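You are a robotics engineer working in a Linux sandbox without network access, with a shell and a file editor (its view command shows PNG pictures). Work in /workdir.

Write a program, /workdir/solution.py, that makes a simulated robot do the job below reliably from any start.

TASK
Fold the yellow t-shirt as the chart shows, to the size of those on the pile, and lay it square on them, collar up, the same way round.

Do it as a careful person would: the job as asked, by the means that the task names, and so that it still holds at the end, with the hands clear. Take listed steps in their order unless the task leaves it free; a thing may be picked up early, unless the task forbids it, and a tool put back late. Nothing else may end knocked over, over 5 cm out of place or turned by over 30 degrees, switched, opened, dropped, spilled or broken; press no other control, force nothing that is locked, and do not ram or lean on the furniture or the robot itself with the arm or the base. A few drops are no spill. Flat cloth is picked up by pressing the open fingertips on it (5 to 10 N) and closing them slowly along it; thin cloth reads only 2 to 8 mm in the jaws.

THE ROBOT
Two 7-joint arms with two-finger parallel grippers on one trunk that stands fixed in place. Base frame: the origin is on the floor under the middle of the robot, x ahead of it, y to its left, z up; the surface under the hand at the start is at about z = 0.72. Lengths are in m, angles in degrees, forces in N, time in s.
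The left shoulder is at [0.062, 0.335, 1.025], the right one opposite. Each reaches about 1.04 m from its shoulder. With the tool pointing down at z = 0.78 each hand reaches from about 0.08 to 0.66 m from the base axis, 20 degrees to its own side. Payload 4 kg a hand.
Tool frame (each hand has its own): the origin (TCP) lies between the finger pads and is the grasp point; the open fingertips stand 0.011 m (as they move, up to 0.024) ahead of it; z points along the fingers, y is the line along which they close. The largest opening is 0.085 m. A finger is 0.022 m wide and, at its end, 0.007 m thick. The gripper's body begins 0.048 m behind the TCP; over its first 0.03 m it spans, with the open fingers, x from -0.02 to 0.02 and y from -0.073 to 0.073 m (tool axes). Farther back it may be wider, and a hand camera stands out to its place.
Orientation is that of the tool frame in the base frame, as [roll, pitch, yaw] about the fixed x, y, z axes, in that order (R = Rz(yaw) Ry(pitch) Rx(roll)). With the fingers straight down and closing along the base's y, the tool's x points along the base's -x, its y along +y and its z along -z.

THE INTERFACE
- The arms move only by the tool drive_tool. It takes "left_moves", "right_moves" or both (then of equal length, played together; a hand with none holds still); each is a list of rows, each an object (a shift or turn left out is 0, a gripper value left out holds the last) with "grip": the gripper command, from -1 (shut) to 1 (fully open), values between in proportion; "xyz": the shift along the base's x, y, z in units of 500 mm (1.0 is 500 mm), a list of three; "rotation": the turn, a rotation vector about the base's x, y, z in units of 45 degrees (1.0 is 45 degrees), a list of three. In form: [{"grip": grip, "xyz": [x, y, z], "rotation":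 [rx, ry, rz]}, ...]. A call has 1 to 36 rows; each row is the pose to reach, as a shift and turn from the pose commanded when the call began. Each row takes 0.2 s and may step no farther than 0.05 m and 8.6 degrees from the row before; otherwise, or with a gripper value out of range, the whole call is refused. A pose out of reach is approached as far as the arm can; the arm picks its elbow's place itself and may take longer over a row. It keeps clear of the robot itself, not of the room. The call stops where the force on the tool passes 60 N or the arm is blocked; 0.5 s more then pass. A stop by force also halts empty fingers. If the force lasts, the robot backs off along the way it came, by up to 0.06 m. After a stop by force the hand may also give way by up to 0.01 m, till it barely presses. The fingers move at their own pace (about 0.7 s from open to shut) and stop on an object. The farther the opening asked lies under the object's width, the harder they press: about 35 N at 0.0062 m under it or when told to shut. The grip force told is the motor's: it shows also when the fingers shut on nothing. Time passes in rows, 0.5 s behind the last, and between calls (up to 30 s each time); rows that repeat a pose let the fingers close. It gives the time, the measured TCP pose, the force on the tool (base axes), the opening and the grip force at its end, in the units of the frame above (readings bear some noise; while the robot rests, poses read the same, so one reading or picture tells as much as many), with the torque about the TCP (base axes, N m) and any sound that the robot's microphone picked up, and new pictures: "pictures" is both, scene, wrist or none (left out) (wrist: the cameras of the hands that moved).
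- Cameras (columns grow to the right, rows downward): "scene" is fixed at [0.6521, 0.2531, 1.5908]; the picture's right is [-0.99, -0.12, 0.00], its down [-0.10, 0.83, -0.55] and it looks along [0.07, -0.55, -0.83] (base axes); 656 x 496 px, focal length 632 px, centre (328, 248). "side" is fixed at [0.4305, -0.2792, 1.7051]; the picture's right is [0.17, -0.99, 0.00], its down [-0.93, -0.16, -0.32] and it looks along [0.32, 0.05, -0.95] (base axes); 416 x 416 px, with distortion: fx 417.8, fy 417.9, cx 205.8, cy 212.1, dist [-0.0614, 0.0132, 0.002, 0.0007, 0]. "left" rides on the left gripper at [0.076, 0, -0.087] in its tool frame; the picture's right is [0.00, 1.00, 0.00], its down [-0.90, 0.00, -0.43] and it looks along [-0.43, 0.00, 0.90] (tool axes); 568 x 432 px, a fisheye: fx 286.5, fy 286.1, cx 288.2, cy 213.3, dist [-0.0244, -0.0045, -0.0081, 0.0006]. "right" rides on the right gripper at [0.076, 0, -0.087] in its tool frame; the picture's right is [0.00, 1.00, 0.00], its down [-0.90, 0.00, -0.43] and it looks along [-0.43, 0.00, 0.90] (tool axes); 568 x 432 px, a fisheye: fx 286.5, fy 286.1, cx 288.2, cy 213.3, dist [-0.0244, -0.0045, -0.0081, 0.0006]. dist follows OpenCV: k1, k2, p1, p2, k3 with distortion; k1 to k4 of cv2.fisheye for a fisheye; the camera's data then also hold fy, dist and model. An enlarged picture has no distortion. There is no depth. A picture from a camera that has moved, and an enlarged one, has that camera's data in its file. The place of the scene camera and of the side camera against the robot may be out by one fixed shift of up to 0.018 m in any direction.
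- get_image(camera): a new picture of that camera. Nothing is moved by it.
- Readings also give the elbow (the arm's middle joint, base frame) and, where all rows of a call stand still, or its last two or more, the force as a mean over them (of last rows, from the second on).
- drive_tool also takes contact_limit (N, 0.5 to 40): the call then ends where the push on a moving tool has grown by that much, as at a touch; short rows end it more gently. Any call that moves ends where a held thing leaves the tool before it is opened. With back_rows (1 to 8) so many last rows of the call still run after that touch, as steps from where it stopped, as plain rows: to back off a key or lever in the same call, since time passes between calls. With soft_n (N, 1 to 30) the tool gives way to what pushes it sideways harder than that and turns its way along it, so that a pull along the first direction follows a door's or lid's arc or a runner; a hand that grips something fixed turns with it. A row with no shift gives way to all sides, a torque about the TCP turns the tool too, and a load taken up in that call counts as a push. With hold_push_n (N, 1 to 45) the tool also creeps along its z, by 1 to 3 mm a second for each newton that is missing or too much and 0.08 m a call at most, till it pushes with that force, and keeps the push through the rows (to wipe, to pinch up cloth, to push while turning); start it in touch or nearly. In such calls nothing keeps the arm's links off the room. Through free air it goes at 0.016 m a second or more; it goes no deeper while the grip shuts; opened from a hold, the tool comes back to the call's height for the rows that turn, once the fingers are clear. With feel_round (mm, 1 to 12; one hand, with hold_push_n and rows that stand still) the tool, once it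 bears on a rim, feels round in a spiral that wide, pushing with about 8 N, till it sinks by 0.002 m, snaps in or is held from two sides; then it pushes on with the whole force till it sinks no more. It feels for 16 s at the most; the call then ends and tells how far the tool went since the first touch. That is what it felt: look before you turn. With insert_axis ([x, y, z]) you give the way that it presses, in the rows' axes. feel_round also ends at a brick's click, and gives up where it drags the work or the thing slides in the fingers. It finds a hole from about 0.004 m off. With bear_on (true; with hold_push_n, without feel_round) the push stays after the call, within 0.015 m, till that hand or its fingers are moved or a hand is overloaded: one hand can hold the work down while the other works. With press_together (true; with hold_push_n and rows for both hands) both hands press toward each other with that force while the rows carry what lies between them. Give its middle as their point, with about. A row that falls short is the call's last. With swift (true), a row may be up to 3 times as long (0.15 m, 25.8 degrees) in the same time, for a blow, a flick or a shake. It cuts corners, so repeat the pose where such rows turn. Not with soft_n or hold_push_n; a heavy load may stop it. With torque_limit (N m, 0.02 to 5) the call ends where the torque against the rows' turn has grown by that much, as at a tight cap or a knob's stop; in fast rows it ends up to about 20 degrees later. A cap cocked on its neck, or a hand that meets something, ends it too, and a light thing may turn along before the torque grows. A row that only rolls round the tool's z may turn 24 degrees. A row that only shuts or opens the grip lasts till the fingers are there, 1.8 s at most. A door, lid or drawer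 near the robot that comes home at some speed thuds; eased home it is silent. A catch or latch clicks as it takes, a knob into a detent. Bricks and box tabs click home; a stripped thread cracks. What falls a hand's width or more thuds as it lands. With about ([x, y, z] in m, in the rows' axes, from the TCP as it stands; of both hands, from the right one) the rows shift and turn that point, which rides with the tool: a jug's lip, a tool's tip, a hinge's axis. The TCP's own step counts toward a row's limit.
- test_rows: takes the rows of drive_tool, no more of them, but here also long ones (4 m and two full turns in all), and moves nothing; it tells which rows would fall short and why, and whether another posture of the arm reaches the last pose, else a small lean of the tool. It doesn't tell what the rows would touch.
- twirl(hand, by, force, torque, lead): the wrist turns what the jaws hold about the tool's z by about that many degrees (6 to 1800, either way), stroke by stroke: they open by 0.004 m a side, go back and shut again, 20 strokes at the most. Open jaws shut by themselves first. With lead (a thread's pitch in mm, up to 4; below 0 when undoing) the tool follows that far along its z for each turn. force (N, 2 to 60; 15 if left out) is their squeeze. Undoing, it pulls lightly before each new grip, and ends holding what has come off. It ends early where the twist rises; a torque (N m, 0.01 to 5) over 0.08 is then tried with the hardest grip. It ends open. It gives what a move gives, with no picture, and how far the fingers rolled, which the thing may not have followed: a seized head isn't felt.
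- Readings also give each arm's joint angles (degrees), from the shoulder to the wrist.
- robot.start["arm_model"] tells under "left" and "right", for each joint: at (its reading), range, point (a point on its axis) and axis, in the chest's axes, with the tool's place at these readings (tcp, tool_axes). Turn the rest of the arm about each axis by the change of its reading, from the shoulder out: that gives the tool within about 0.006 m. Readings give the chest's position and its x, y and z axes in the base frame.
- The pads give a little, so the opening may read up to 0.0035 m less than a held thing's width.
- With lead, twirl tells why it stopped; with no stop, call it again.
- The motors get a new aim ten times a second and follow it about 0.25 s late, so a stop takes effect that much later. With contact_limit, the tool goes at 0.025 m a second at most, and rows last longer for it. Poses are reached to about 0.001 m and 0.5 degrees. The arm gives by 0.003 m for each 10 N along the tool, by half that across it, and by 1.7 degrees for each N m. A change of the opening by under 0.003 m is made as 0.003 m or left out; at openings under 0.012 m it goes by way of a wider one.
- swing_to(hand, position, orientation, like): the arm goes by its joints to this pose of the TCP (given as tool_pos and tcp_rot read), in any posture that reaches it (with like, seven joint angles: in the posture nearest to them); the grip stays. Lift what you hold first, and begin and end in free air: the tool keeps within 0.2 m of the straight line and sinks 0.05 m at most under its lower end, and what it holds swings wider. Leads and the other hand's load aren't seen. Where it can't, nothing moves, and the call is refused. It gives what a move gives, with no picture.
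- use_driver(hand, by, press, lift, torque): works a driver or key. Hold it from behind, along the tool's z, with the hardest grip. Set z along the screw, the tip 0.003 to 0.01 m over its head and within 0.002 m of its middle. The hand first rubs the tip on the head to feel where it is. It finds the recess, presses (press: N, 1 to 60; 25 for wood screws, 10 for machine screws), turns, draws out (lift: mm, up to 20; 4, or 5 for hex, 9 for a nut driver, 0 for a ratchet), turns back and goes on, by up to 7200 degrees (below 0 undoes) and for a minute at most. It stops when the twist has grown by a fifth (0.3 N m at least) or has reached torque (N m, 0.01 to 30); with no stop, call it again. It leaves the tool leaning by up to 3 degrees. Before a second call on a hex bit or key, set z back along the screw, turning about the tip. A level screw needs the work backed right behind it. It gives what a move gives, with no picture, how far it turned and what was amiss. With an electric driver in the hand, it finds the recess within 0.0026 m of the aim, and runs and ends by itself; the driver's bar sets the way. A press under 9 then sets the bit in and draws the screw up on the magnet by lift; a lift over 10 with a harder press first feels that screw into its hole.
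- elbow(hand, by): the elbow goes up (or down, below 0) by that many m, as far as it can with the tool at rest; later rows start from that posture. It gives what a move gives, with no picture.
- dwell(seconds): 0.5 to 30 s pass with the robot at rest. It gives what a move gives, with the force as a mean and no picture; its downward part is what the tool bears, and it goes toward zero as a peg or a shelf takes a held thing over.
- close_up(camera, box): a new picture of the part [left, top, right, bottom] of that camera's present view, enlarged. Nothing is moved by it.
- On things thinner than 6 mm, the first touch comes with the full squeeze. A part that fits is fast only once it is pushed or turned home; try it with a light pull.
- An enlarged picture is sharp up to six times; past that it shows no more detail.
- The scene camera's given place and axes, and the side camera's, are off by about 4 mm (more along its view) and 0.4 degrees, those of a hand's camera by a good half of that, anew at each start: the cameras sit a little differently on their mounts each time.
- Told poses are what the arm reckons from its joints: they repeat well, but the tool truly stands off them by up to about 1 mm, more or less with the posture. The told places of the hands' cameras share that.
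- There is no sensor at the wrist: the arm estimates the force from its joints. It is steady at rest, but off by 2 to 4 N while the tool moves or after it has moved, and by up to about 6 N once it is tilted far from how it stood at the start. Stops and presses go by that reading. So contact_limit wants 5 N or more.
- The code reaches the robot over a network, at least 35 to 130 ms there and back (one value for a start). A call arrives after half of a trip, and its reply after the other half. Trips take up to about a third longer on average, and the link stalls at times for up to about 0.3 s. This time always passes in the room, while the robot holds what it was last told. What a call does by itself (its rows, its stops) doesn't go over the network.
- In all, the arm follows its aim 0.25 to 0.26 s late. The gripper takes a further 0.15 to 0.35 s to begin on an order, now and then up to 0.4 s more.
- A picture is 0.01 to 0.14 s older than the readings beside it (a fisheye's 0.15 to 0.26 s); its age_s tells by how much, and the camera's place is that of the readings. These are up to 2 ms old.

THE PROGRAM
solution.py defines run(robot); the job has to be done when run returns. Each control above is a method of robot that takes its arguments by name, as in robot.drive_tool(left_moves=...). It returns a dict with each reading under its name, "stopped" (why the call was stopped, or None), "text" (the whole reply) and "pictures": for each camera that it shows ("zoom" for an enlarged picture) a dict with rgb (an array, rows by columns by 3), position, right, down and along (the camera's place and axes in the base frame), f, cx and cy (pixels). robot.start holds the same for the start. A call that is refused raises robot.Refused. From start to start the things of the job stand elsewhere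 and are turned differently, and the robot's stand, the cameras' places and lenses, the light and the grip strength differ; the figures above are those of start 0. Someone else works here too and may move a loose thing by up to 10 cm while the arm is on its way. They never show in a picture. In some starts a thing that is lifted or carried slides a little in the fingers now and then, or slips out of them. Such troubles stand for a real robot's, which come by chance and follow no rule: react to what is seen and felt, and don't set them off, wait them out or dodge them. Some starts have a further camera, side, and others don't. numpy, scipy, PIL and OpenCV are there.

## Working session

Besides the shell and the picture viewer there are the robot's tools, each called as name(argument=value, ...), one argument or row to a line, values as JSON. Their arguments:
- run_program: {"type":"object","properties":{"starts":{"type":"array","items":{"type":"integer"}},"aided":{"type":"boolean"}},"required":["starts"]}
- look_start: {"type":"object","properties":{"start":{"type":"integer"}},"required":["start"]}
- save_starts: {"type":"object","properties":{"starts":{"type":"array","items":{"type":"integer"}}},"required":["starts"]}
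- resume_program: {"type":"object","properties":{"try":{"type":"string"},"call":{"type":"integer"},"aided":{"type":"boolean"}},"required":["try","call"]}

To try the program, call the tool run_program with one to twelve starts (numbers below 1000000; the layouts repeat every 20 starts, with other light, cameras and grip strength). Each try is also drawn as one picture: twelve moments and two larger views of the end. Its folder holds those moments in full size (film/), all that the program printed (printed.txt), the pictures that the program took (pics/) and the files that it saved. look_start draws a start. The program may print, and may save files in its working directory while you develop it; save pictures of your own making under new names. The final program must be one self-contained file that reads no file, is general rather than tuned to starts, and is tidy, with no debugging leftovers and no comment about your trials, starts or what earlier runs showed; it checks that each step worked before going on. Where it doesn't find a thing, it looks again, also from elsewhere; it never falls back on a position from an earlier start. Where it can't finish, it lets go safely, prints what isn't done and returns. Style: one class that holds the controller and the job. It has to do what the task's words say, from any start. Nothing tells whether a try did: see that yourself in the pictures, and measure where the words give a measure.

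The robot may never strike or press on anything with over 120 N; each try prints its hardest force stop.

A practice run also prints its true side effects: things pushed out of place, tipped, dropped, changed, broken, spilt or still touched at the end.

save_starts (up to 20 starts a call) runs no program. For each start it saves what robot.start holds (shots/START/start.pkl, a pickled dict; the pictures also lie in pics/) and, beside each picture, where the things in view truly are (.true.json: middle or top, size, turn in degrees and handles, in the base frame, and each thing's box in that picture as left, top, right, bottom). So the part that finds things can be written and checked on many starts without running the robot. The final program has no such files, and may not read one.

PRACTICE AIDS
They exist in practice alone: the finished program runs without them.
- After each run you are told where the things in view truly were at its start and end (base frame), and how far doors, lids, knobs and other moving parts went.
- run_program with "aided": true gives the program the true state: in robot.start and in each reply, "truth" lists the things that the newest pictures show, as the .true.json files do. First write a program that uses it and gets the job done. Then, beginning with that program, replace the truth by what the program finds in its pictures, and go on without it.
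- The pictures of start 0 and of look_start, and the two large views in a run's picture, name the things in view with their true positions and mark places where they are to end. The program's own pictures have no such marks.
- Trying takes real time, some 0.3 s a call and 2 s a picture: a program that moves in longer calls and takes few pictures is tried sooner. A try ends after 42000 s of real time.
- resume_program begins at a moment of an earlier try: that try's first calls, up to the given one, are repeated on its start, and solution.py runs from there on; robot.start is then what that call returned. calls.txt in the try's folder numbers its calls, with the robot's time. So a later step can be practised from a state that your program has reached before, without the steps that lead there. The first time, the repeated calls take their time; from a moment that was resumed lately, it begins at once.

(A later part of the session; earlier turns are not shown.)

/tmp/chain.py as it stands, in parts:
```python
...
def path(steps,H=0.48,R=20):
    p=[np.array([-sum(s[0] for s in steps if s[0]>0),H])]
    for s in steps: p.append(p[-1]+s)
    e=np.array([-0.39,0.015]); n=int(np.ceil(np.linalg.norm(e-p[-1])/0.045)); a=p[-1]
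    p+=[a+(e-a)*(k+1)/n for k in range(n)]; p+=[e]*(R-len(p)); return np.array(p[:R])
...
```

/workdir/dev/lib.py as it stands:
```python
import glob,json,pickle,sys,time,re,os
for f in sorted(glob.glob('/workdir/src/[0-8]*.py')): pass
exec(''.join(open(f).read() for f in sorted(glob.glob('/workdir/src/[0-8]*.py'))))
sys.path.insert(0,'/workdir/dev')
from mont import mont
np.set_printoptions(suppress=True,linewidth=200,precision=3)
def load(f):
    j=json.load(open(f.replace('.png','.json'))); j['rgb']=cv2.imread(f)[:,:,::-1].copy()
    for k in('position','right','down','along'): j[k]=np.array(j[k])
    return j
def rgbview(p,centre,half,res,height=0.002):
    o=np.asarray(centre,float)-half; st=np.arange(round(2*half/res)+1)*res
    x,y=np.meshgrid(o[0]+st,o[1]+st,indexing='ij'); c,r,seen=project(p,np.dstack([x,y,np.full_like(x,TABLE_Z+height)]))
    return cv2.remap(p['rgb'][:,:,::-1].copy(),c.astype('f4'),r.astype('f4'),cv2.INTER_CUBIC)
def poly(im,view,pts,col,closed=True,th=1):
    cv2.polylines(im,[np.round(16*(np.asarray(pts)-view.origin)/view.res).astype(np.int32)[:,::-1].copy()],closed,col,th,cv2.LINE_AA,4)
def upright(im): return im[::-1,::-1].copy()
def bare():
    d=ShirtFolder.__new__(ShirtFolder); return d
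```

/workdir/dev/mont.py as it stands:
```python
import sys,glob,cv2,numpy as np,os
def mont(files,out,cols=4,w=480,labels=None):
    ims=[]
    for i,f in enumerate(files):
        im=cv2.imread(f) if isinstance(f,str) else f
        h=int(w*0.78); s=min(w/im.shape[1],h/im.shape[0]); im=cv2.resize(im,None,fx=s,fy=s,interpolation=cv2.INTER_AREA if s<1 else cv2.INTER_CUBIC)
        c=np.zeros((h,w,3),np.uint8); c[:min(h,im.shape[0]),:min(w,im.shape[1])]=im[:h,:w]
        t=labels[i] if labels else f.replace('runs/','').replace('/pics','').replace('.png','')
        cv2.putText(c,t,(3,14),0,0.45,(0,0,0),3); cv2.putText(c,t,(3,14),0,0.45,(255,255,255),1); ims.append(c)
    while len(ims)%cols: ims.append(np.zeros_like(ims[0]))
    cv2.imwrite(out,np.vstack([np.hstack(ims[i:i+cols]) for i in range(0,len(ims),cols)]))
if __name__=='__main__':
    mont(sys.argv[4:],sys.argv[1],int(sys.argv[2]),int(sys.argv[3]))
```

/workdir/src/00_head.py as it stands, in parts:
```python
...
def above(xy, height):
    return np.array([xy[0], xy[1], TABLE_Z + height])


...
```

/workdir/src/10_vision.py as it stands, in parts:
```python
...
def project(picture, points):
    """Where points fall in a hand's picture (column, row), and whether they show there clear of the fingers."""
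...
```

```bash
cd /workdir; cat dev/ends.py dev/shift.py dev/seq2.py; python3 dev/ends.py 016 63 22 24 25 32
```

```text
import sys; sys.path.insert(0,'/workdir/dev')
from seq2 import *
from stereo import heights
def end_sheet(run,starts,W=370):
    cols=[]
    for n in starts:
        D=f'/workdir/runs/{run}_start{n}'; L,pile,notes=pickle.load(open(D+'/notes.pkl','rb'))[:3]
        P=sorted(glob.glob(D+'/pics/*.png')); Z=[i for i,f in enumerate(P) if 'zoom' in f]; tags=[x['tag'] for x in notes]
        for e in [i for i,t in enumerate(tags) if t=='end']:
            fr=notes[e]['frame']; pile=np.append(place(fr,0.2),fr[2]); i=Z[e]
            pics=[load(f) for f in P[i-3:i]]; H,C,xy=heights(pics,pile,half=0.17,res=0.002,hs=np.arange(-0.004,0.13,0.002))
            st=np.arange(-0.17,0.17,0.34/W); s,t=np.meshgrid(st,st,indexing='ij'); z=load(P[i]); c,r,_=project(z,np.dstack([place(pile,s,t),np.full_like(s,TABLE_Z+0.06)]))
            im=cv2.remap(z['rgb'][...,::-1].copy(),c.astype('f4'),r.astype('f4'),cv2.INTER_CUBIC); im=np.clip(im*(170/np.percentile(im[...,2],90)),0,255).astype('u1')
            col=cv2.applyColorMap(np.clip((H-0.03)/0.08*255,0,255).astype('u1'),cv2.COLORMAP_JET); col[C<0.3]=0; col=cv2.resize(col,im.shape[:2],interpolation=cv2.INTER_NEAREST)
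            for a in(im,col): cv2.rectangle(a,*[(int((0.17+k*0.0945)/0.34*W),int((0.17+k*0.1145)/0.34*W)) for k in(-1,1)],(255,255,255),1)
            before=cv2.resize(cv2.imread(P[Z[e-1]]),im.shape[:2]); cv2.putText(before,str(n),(3,16),0,0.6,(0,0,255),2)
            sc=[f for f in P[i:i+2] if 'scene' in f]; extra=[]
            if sc:
                p=load(sc[0]); c,r,_=project(p,above(pile,0.05)[None]); m=p['f']*0.19/np.linalg.norm(p['position']-above(pile,0.05))
                extra=[cv2.resize(cv2.getRectSubPix(cv2.imread(sc[0]),(int(2*m),)*2,(float(c[0]),float(r[0]))),im.shape[:2],interpolation=cv2.INTER_CUBIC)]
            cols.append(np.vstack([before,upright(im),upright(col),*(extra or [im*0])]))
    cv2.imwrite('/tmp/a.png',np.hstack(cols))
if __name__=='__main__': end_sheet(sys.argv[1],sys.argv[2:],370 if len(sys.argv)<8 else 250)
import sys; sys.path.insert(0,'/workdir/dev')
from lib import *
for n in sys.argv[2:]:
    D=f'/workdir/runs/{sys.argv[1]}_start{n}'; L=pickle.load(open(D+'/notes.pkl','rb'))[0]; lines=open(D+'/log.txt').read().split('\n'); print('==',n)
    for i,l in enumerate(lines):
        if l.startswith('PILE2'): pile=np.array(eval(l[5:]))
        m=re.match(r"TRUTH (hem|yaw|end) open \S+ top (\S+) own (\[.*\]) neck (\(.*?\))",l)
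        if m:
            P=place(L,*np.array([eval(x) for x in eval(m[3])]+[eval(m[4])]).T)
            if m[1]=='end': fr=pile; ex=''
            else:
                k=re.match(r'PACKET (\(.*?\)) (\(.*?\))',lines[i+1])
                if not k: continue
                fr=np.array(eval(k[1])); sz=eval(k[2]); ex='len %.3f w %.3f'%sz
            Q=local(fr,P); print(m[1],'top',m[2],'hem-neck',np.round(1000*(Q[:2,0]-Q[4,0])),'hem t',np.round(1000*Q[:2,1]),'neck',np.round(1000*Q[4]),ex)
import sys; sys.path.insert(0,'/workdir/dev')
from lib import *
from seq import laneview
def sheet(D,first=0,last=99,cols=4,res=0.0014,out='/tmp/a.png',s0=-0.12,s1=0.5,half=0.29):
    L,pile,notes=pickle.load(open(D+'/notes.pkl','rb'))[:3]
    Z=sorted(glob.glob(D+'/pics/*zoom.png')); ims=[]
    for i,f in enumerate(Z):
        if i<first or i>last or i>=len(notes): continue
        n=notes[i]; fr=n.get('frame',L)
        if n['tag'] in('end',) and 'frame' not in n: fr=np.append(place(pile,-0.2),pile[2])
        im,px=laneview(load(f),fr,res,s0,s1,half); im=np.clip(im*(150/np.percentile(im[...,0],80)),0,255).astype('u1')
        for q in n['spots']: cv2.circle(im,px(q),4,(0,0,255),1)
        cv2.putText(im,f"{D[-9:]} {i} {n['tag']}",(3,14),0,0.5,(0,0,0),1); ims.append(im)
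    while len(ims)%cols: ims.append(ims[0]*0)
    im=np.vstack([np.hstack(ims[i:i+cols]) for i in range(0,len(ims),cols)])
    if out: cv2.imwrite(out,im)
    return im
if __name__=='__main__':
    a=sys.argv; sheet('/workdir/runs/'+a[1],*map(int,a[2:5]))
```

View /tmp/a.png

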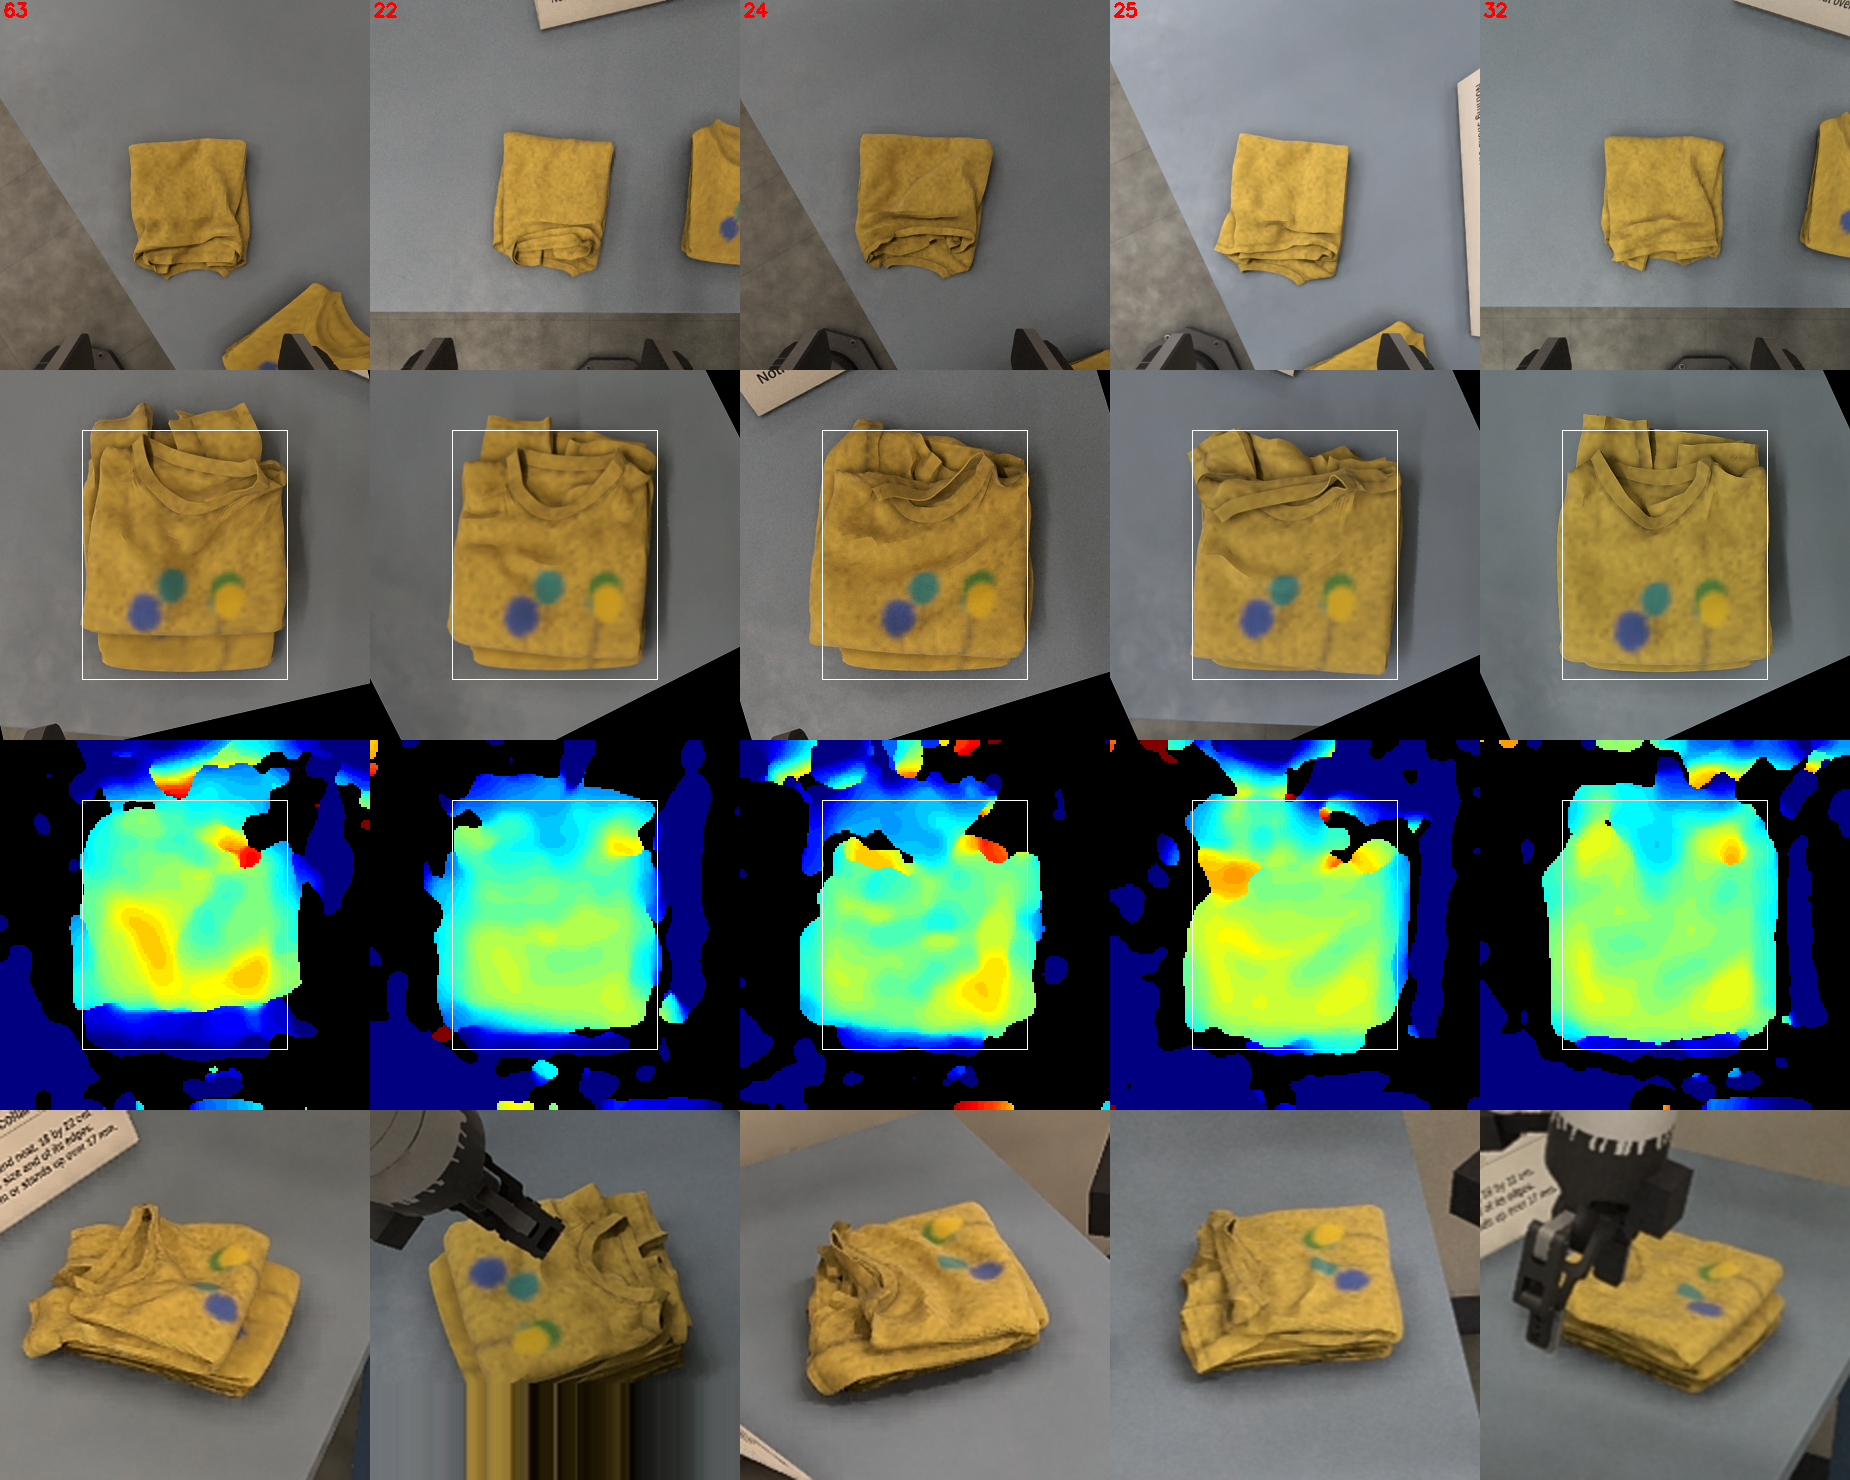

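```bash
cd /workdir; grep -H -E "^(TRANSFER|PILE2|OVER)" runs/016_*/log.txt | cut -c1-200; cat dev/lib.py | head -40; cat dev/dry.py; for n in $(seq 0 19); do grep -h -E "^(PILE |TRANSFER)" /tmp/x_start$n/log.txt | head -2 | tr '\n' ' ' | cut -c1-260; echo; done
```

```text
runs/016_start21/log.txt:PILE2 (.398,-.525,-27.343)
runs/016_start21/log.txt:TRANSFER l (.053,.074) h0.016 f-90 s(27,-40) r (.053,-.076) h0.016 f-90 s(-11,15)
runs/016_start21/log.txt:TRANSFER l (.045,.074) h0.016 f-90 s(26,-37) r (.045,-.074) h0.016 f-90 s(-11,15)
runs/016_start21/log.txt:TRANSFER l (.037,.074) h0.016 f-90 s(23,-39) r (.037,-.074) h0.016 f-90 s(-11,15)
runs/016_start22/log.txt:PILE2 (.722,-.041,-2.917)
runs/016_start22/log.txt:TRANSFER l (.043,.072) h0.016 f90 s(10,-18) r (.043,-.073) h0.016 f90 s(2,27)
runs/016_start22/log.txt:OVER (-8,-1,15,6) True H (56,68,74,80,82)
runs/016_start24/log.txt:PILE2 (.403,-.586,-54.030)
runs/016_start24/log.txt:TRANSFER l (.026,.082) h0.045 f-90 s(61,-18) r (.042,-.082) h0.016 f-90 s(-9,14)
runs/016_start24/log.txt:OVER (-7,6,11,13) True H (51,68,78,92,98)
runs/016_start25/log.txt:PILE2 (.449,-.464,-42.883)
runs/016_start25/log.txt:TRANSFER l (.053,.081) h0.016 f-90 s(37,-27) r (.053,-.079) h0.016 f-90 s(-10,15)
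runs/016_start25/log.txt:OVER (-6,5,4,4) True H (62,72,78,86,108)
runs/016_start32/log.txt:PILE2 (.720,-.128,-7.644)
runs/016_start32/log.txt:TRANSFER l (.042,.081) h0.016 f-90 s(15,-25) r (.042,-.081) h0.016 f-90 s(1,15)
runs/016_start32/log.txt:TRANSFER l (.035,.083) h0.016 f-90 s(13,-29) r (.035,-.077) h0.016 f-90 s(-2,15)
runs/016_start32/log.txt:OVER (-6,4,14,7) True H (62,70,76,80,86)
runs/016_start34/log.txt:PILE2 (.700,.066,-31.163)
runs/016_start34/log.txt:TRANSFER r (.043,-.084) h0.016 f90 s(-9,26) l (.042,.091) h0.016 f90 s(14,-6)
runs/016_start34/log.txt:TRANSFER r (.034,-.085) h0.016 f90 s(-9,26) l (.034,.090) h0.016 f90 s(12,-3)
runs/016_start34/log.txt:TRANSFER r (.027,-.083) h0.016 f90 s(-9,26) l (.027,.090) h0.016 f90 s(13,-10)
runs/016_start63/log.txt:PILE2 (.519,-.566,-40.443)
runs/016_start63/log.txt:TRANSFER l (.035,.069) h0.047 f-90 s(62,-26) r (.053,-.079) h0.016 f-90 s(-12,14)
runs/016_start63/log.txt:OVER (-6,-1,26,4) True H (40,68,80,96,118)
import glob,json,pickle,sys,time,re,os
for f in sorted(glob.glob('/workdir/src/[0-8]*.py')): pass
exec(''.join(open(f).read() for f in sorted(glob.glob('/workdir/src/[0-8]*.py'))))
sys.path.insert(0,'/workdir/dev')
from mont import mont
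np.set_printoptions(suppress=True,linewidth=200,precision=3)
def load(f):
    j=json.load(open(f.replace('.png','.json'))); j['rgb']=cv2.imread(f)[:,:,::-1].copy()
    for k in('position','right','down','along'): j[k]=np.array(j[k])
    return j
def rgbview(p,centre,half,res,height=0.002):
    o=np.asarray(centre,float)-half; st=np.arange(round(2*half/res)+1)*res
    x,y=np.meshgrid(o[0]+st,o[1]+st,indexing='ij'); c,r,seen=project(p,np.dstack([x,y,np.full_like(x,TABLE_Z+height)]))
    return cv2.remap(p['rgb'][:,:,::-1].copy(),c.astype('f4'),r.astype('f4'),cv2.INTER_CUBIC)
def poly(im,view,pts,col,closed=True,th=1):
    cv2.polylines(im,[np.round(16*(np.asarray(pts)-view.origin)/view.res).astype(np.int32)[:,::-1].copy()],closed,col,th,cv2.LINE_AA,4)
def upright(im): return im[::-1,::-1].copy()
def bare():
    d=ShirtFolder.__new__(ShirtFolder); return d
import sys,glob; sys.path.insert(0,'/workdir/dev')
from stub import *
import dataset as ds
def recorded(run):
    I=[i for i in pickle.load(open('/tmp/items.pkl','rb')) if run+'/' in i['file']]; out={}
    for it in I:
        sh=ds.sight(it)[2]; out[it['tag']]=(ds.local(it['lane'],sh.points),None if sh.ink is None else ds.local(it['lane'],sh.ink))
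    return out
REC=recorded(os.environ.get('REC','015_start51'))
def survey_pics(n):
    D=[d for r in('016','015','014','013','011','010','009','008') for k in (n%20,n%20+20,n%20+40) for d in glob.glob(f'/workdir/runs/{r}_start{k}')][0]
    P=sorted(f for f in glob.glob(D+'/pics/*.png') if '000_' not in f and 'zoom' not in f and 'scene' not in f)
    return P[:2] if '008_' in D else P[:4]
def synth(n,g):
    SF=g['ShirtFolder']; place=g['place']; k=[0]; P=[loadpic(f) for f in survey_pics(n)]; mt=SF.map_table; heap=[]
    so=g['sight_of']
    def map_table(self,pics):
        g['sight_of']=lambda v,c:(heap.append(so(v,c)),heap[-1])[1]; ok=mt(self,P); g['sight_of']=so; return ok
    SF.map_table=map_table
    def mk(pts,ink,middle):
        o=np.asarray(middle)-0.45; m=np.zeros((451,451),bool); ij=np.round((pts-o)/0.002).astype(int).clip(0,450); m[ij[:,0],ij[:,1]]=1; m=g['morph'](m,cv2.MORPH_CLOSE,3)
        return so(g['View'](o,0.002,m|True,~m,m,m&False),m)._replace(ink=ink)
    def box(l,w): return np.stack(np.meshgrid(np.arange(-l/2,l/2,0.001),np.arange(-w/2,w/2,0.001)),-1).reshape(-1,2)
    def shirt_in(self,p,middle,thick):
        k[0]+=1; L=self.lane
        def rec(tag,f=lambda P:P):
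            P,ink=REC[tag]; return mk(place(L,*f(P).T),None if ink is None else place(L,*ink),middle)
        if getattr(self,'did','')=='slide' and k[0]==2: k[0]=1; self.did=''; P=heap[-1].points; return mk(P-P.mean(0)+place(L,0.15,0.025),None,middle)
        if k[0]==1: return mk(heap[-1].points,None,middle)
        if k[0]<=4: return rec('HTF'[k[0]-2])
        fr=g['fit_shirt'](rec('F'),L[2])[0]; Q=g['local'](fr,rec('F').points)
        who=sys._getframe(1).f_code.co_name; who=g['caller'](('shirt_in','see_shirt'))
        if who=='fold_side':
            cuts.append(last[0]); keep=np.ones(len(Q),bool)
            for side,ends in cuts: keep&=~((side*Q[:,1]>0.092)&((len(ends)==2)|((Q[:,0]>0.14)==(ends[0][0]>0.2))))
            return mk(place(fr,*Q[keep].T),None,middle)
        if who=='collar_end': return mk(place(fr,*(Q[np.abs(Q[:,1])<0.092]-(0.17,0)).T),None,middle)
        if who=='fold': return mk(place(fr,*(box(0.217,0.184)+(0.155,0)).T),None,middle)
        return mk(place(self.turning_place(),*box(0.217,0.184).T),None,middle)
    cuts=[]; last=[None]; ps=SF.plan_side
    def plan_side(self,frame,side,lie,ends,bite): o=ps(self,frame,side,lie,ends,bite); last[0]=(side,ends); return o
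    SF.plan_side=plan_side
    SF.shirt_in=shirt_in
    SF.find_pile_again=lambda self:self.see_pile(); SF.see_stack=lambda self:(self.see_pile(),())[1]; SF.lies_square=lambda *a:True
    g['MOST_FOLDINGS']=1
if __name__=='__main__':
  for n in map(int,sys.argv[1:]):
    os.makedirs(f'/tmp/x_start{n}',exist_ok=True); os.chdir(f'/tmp/x_start{n}'); g={}
    exec(compile(open('/workdir/solution.py').read(),'solution.py','exec'),g); synth(n,g); r=Stub(n,survey_pics(n)[:1]); g['run'](r)
    print(n,'t %.0f emin %.2f gap %.3f at %.0f'%(r.o['clock'],r.emin,r.gap,r.gap_at),r.notes[:2],len(r.notes),[l.strip()[:150] for l in open('log.txt') if 'SETB' in l or 'Error' in l][:3],[l.split('LANE')[1][:52] for l in open('log.txt') if 'LANE' in l][:1],flush=True)
PILE (.698,-.447,-13.633) EDGE (.489,-.196,.347) LANE (.535,.000,.000) (.132,.171,.182,.041,.124) SHIRT (.672,-.122) TRANSFER l (.026,.072) h0.045 f-90 s(50,-40) r (.043,-.074) h0.016 f-90 s(3,13) 

PILE (.398,-.535,-27.561) EDGE (.427,-.246,-44.606) LANE (.600,-.305,16.000) (.061,.076,.030,.025,.112) SHIRT (.614,-.239) TRANSFER l (.053,.072) h0.016 f-90 s(30,-38) r (.053,-.075) h0.016 f-90 s(-11,15) 

PILE (.725,-.042,-2.349) EDGE (.527,.247,.116) LANE (.540,.285,.000) (.028,.056,.094,.007,.015) SHIRT (.695,.316) TRANSFER l (.042,.075) h0.016 f90 s(10,-21) r (.042,-.072) h0.016 f90 s(2,30) 

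PILE (.518,-.565,-40.032) EDGE (.509,-.296,-44.675) LANE (.640,-.335,12.000) (-.013,.005,-.016,-.014,.057) SHIRT (.724,-.341) TRANSFER l (.035,.072) h0.047 f-90 s(62,-27) r (.052,-.075) h0.016 f-90 s(-12,14) 

PILE (.403,-.588,-54.584) EDGE (.638,-.013,-44.881) LANE (.570,-.310,12.000) (.061,.078,.046,.026,.130) SHIRT (.618,-.263) TRANSFER l (.026,.072) h0.045 f-90 s(64,-19) r (.042,-.074) h0.016 f-90 s(-9,14) 

PILE (.449,-.470,-42.250) EDGE (.578,-.083,-43.239) LANE (.615,-.290,20.000) (.050,.087,.030,.026,.027) SHIRT (.700,-.247) TRANSFER l (.052,.072) h0.016 f-90 s(39,-29) r (.053,-.075) h0.016 f-90 s(-10,15) 

PILE (.666,-.300,21.083) EDGE (.481,-.036,.162) LANE (.550,.075,8.000) (.066,.106,.116,.043,.078) SHIRT (.652,-.071) TRANSFER l (.043,.072) h0.016 f-90 s(-2,-31) r (.042,-.074) h0.016 f-90 s(3,8) 

PILE (.645,-.344,3.585) EDGE (.481,-.058,.269) LANE (.550,.075,8.000) (.066,.106,.116,.044,.082) SHIRT (.658,.034) TRANSFER l (.053,.072) h0.016 f-90 s(10,-40) r (.053,-.074) h0.016 f-90 s(-2,12) 

PILE (.698,-.276,-19.219) EDGE (.484,-.037,.263) LANE (.540,.095,4.000) (.085,.123,.138,.041,.060) SHIRT (.623,-.036) TRANSFER l (.043,.072) h0.016 f-90 s(32,-27) r (.042,-.074) h0.016 f-90 s(-9,16) 

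PILE (.706,.076,19.666) EDGE (.528,.296,.094) LANE (.525,.385,.000) (-.011,.012,.017,-.008,-.010) SHIRT (.729,.417) TRANSFER r (.053,-.075) h0.016 f90 s(20,21) l (.053,.072) h0.016 f90 s(-6,-17) 

PILE (.669,-.324,-11.146) EDGE (.481,-.014,.013) LANE (.535,.165,4.000) (.064,.099,.122,.038,.059) SHIRT (.686,-.057) TRANSFER l (.043,.072) h0.016 f-90 s(25,-35) r (.043,-.075) h0.016 f-90 s(-9,14) 

PILE (.718,-.112,19.040) EDGE (.479,.200,.231) LANE (.510,.275,.000) (.059,.086,.119,.025,.037) SHIRT (.662,.235) TRANSFER l (.053,.072) h0.016 f-90 s(-3,-27) r (.053,-.075) h0.016 f-90 s(13,11) 

PILE (.723,-.128,-7.330) EDGE (.530,.160,-.272) LANE (.565,.230,.000) (.030,.061,.103,.029,.056) SHIRT (.728,.228) TRANSFER l (.042,.072) h0.016 f-90 s(16,-28) r (.043,-.075) h0.016 f-90 s(1,15) 

PILE (.448,-.528,-56.530) EDGE (.534,-.139,-44.867) LANE (.605,-.305,20.000) (.061,.093,.025,.023,.056) SHIRT (.701,-.236) TRANSFER l (.035,.072) h0.047 f-90 s(57,-12) r (.053,-.075) h0.016 f-90 s(-9,13) 

PILE (.697,.067,-31.291) EDGE (.474,.288,-.188) LANE (.485,.410,.000) (.008,.028,.014,.005,.008) SHIRT (.653,.418) TRANSFER r (.042,-.075) h0.016 f90 s(-9,26) l (.043,.072) h0.016 f90 s(12,-3) 

PILE (.738,.061,-16.038) EDGE (.477,.337,.502) LANE (.495,.390,.000) (.011,.033,.027,.012,.015) SHIRT (.658,.394) TRANSFER r (.053,-.075) h0.016 f90 s(-3,30) l (.053,.072) h0.016 f90 s(17,-17) 

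PILE (.731,.114,1.292) EDGE (.477,.301,-.247) LANE (.480,.435,.000) (-.003,.016,-.006,-.003,-.005) SHIRT (.674,.356) TRANSFER r (.042,-.072) h0.016 f90 s(10,36) l (.043,.075) h0.016 f90 s(6,-15) 

PILE (.499,-.423,-55.309) EDGE (.517,-.152,-44.822) LANE (.640,-.265,16.000) (.026,.057,.035,.027,.059) SHIRT (.647,-.207) TRANSFER l (.053,.072) h0.016 f-90 s(46,-13) r (.052,-.075) h0.016 f-90 s(-9,13) 

PILE (.740,-.097,14.513) EDGE (.481,.235,.326) LANE (.525,.270,.000) (.048,.076,.115,.039,.026) SHIRT (.617,.310) TRANSFER l (.043,.072) h0.016 f-90 s(-2,-33) r (.042,-.075) h0.016 f-90 s(15,9) 

PILE (.622,-.155,3.626) EDGE (.484,.292,.085) LANE (.515,.260,.000) (.061,.090,.129,.026,.051) SHIRT (.658,.213) TRANSFER l (.053,.072) h0.016 f-90 s(-8,-30) r (.053,-.075) h0.016 f-90 s(-8,13) 
```

```bash
cd /workdir; cat > dev/inhand.py <<'E'
import sys; sys.path.insert(0,'/workdir/dev')
from lib import *
rows=[]
for n in sys.argv[2:]:
    D=f'/workdir/runs/{sys.argv[1]}_start{n}'; pile=pickle.load(open(D+'/notes.pkl','rb'))[1]
    P=sorted(glob.glob(D+'/pics/*.png')); S=[i for i,f in enumerate(P) if 'scene' in f and '000_' not in f]
    i=S[1]; p=load(P[i]); c,r,_=project(p,above(pile,0.05)[None]); m=p['f']*0.19/np.linalg.norm(p['position']-above(pile,0.05))
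    ims=[cv2.resize(cv2.getRectSubPix(cv2.imread(P[i]),(int(2*m),)*2,(float(c[0]),float(r[0]))),(432,432),interpolation=cv2.INTER_CUBIC)]
    ims+=[cv2.imread(P[j]) for j in (i-2,i-1)]; cv2.putText(ims[0],n,(3,16),0,0.6,(0,0,255),2)
    rows.append(np.hstack(ims))
cv2.imwrite('/tmp/a.png',np.vstack(rows))
E
python3 dev/inhand.py 016 63 22 25 32
```

```text
(no output)
```

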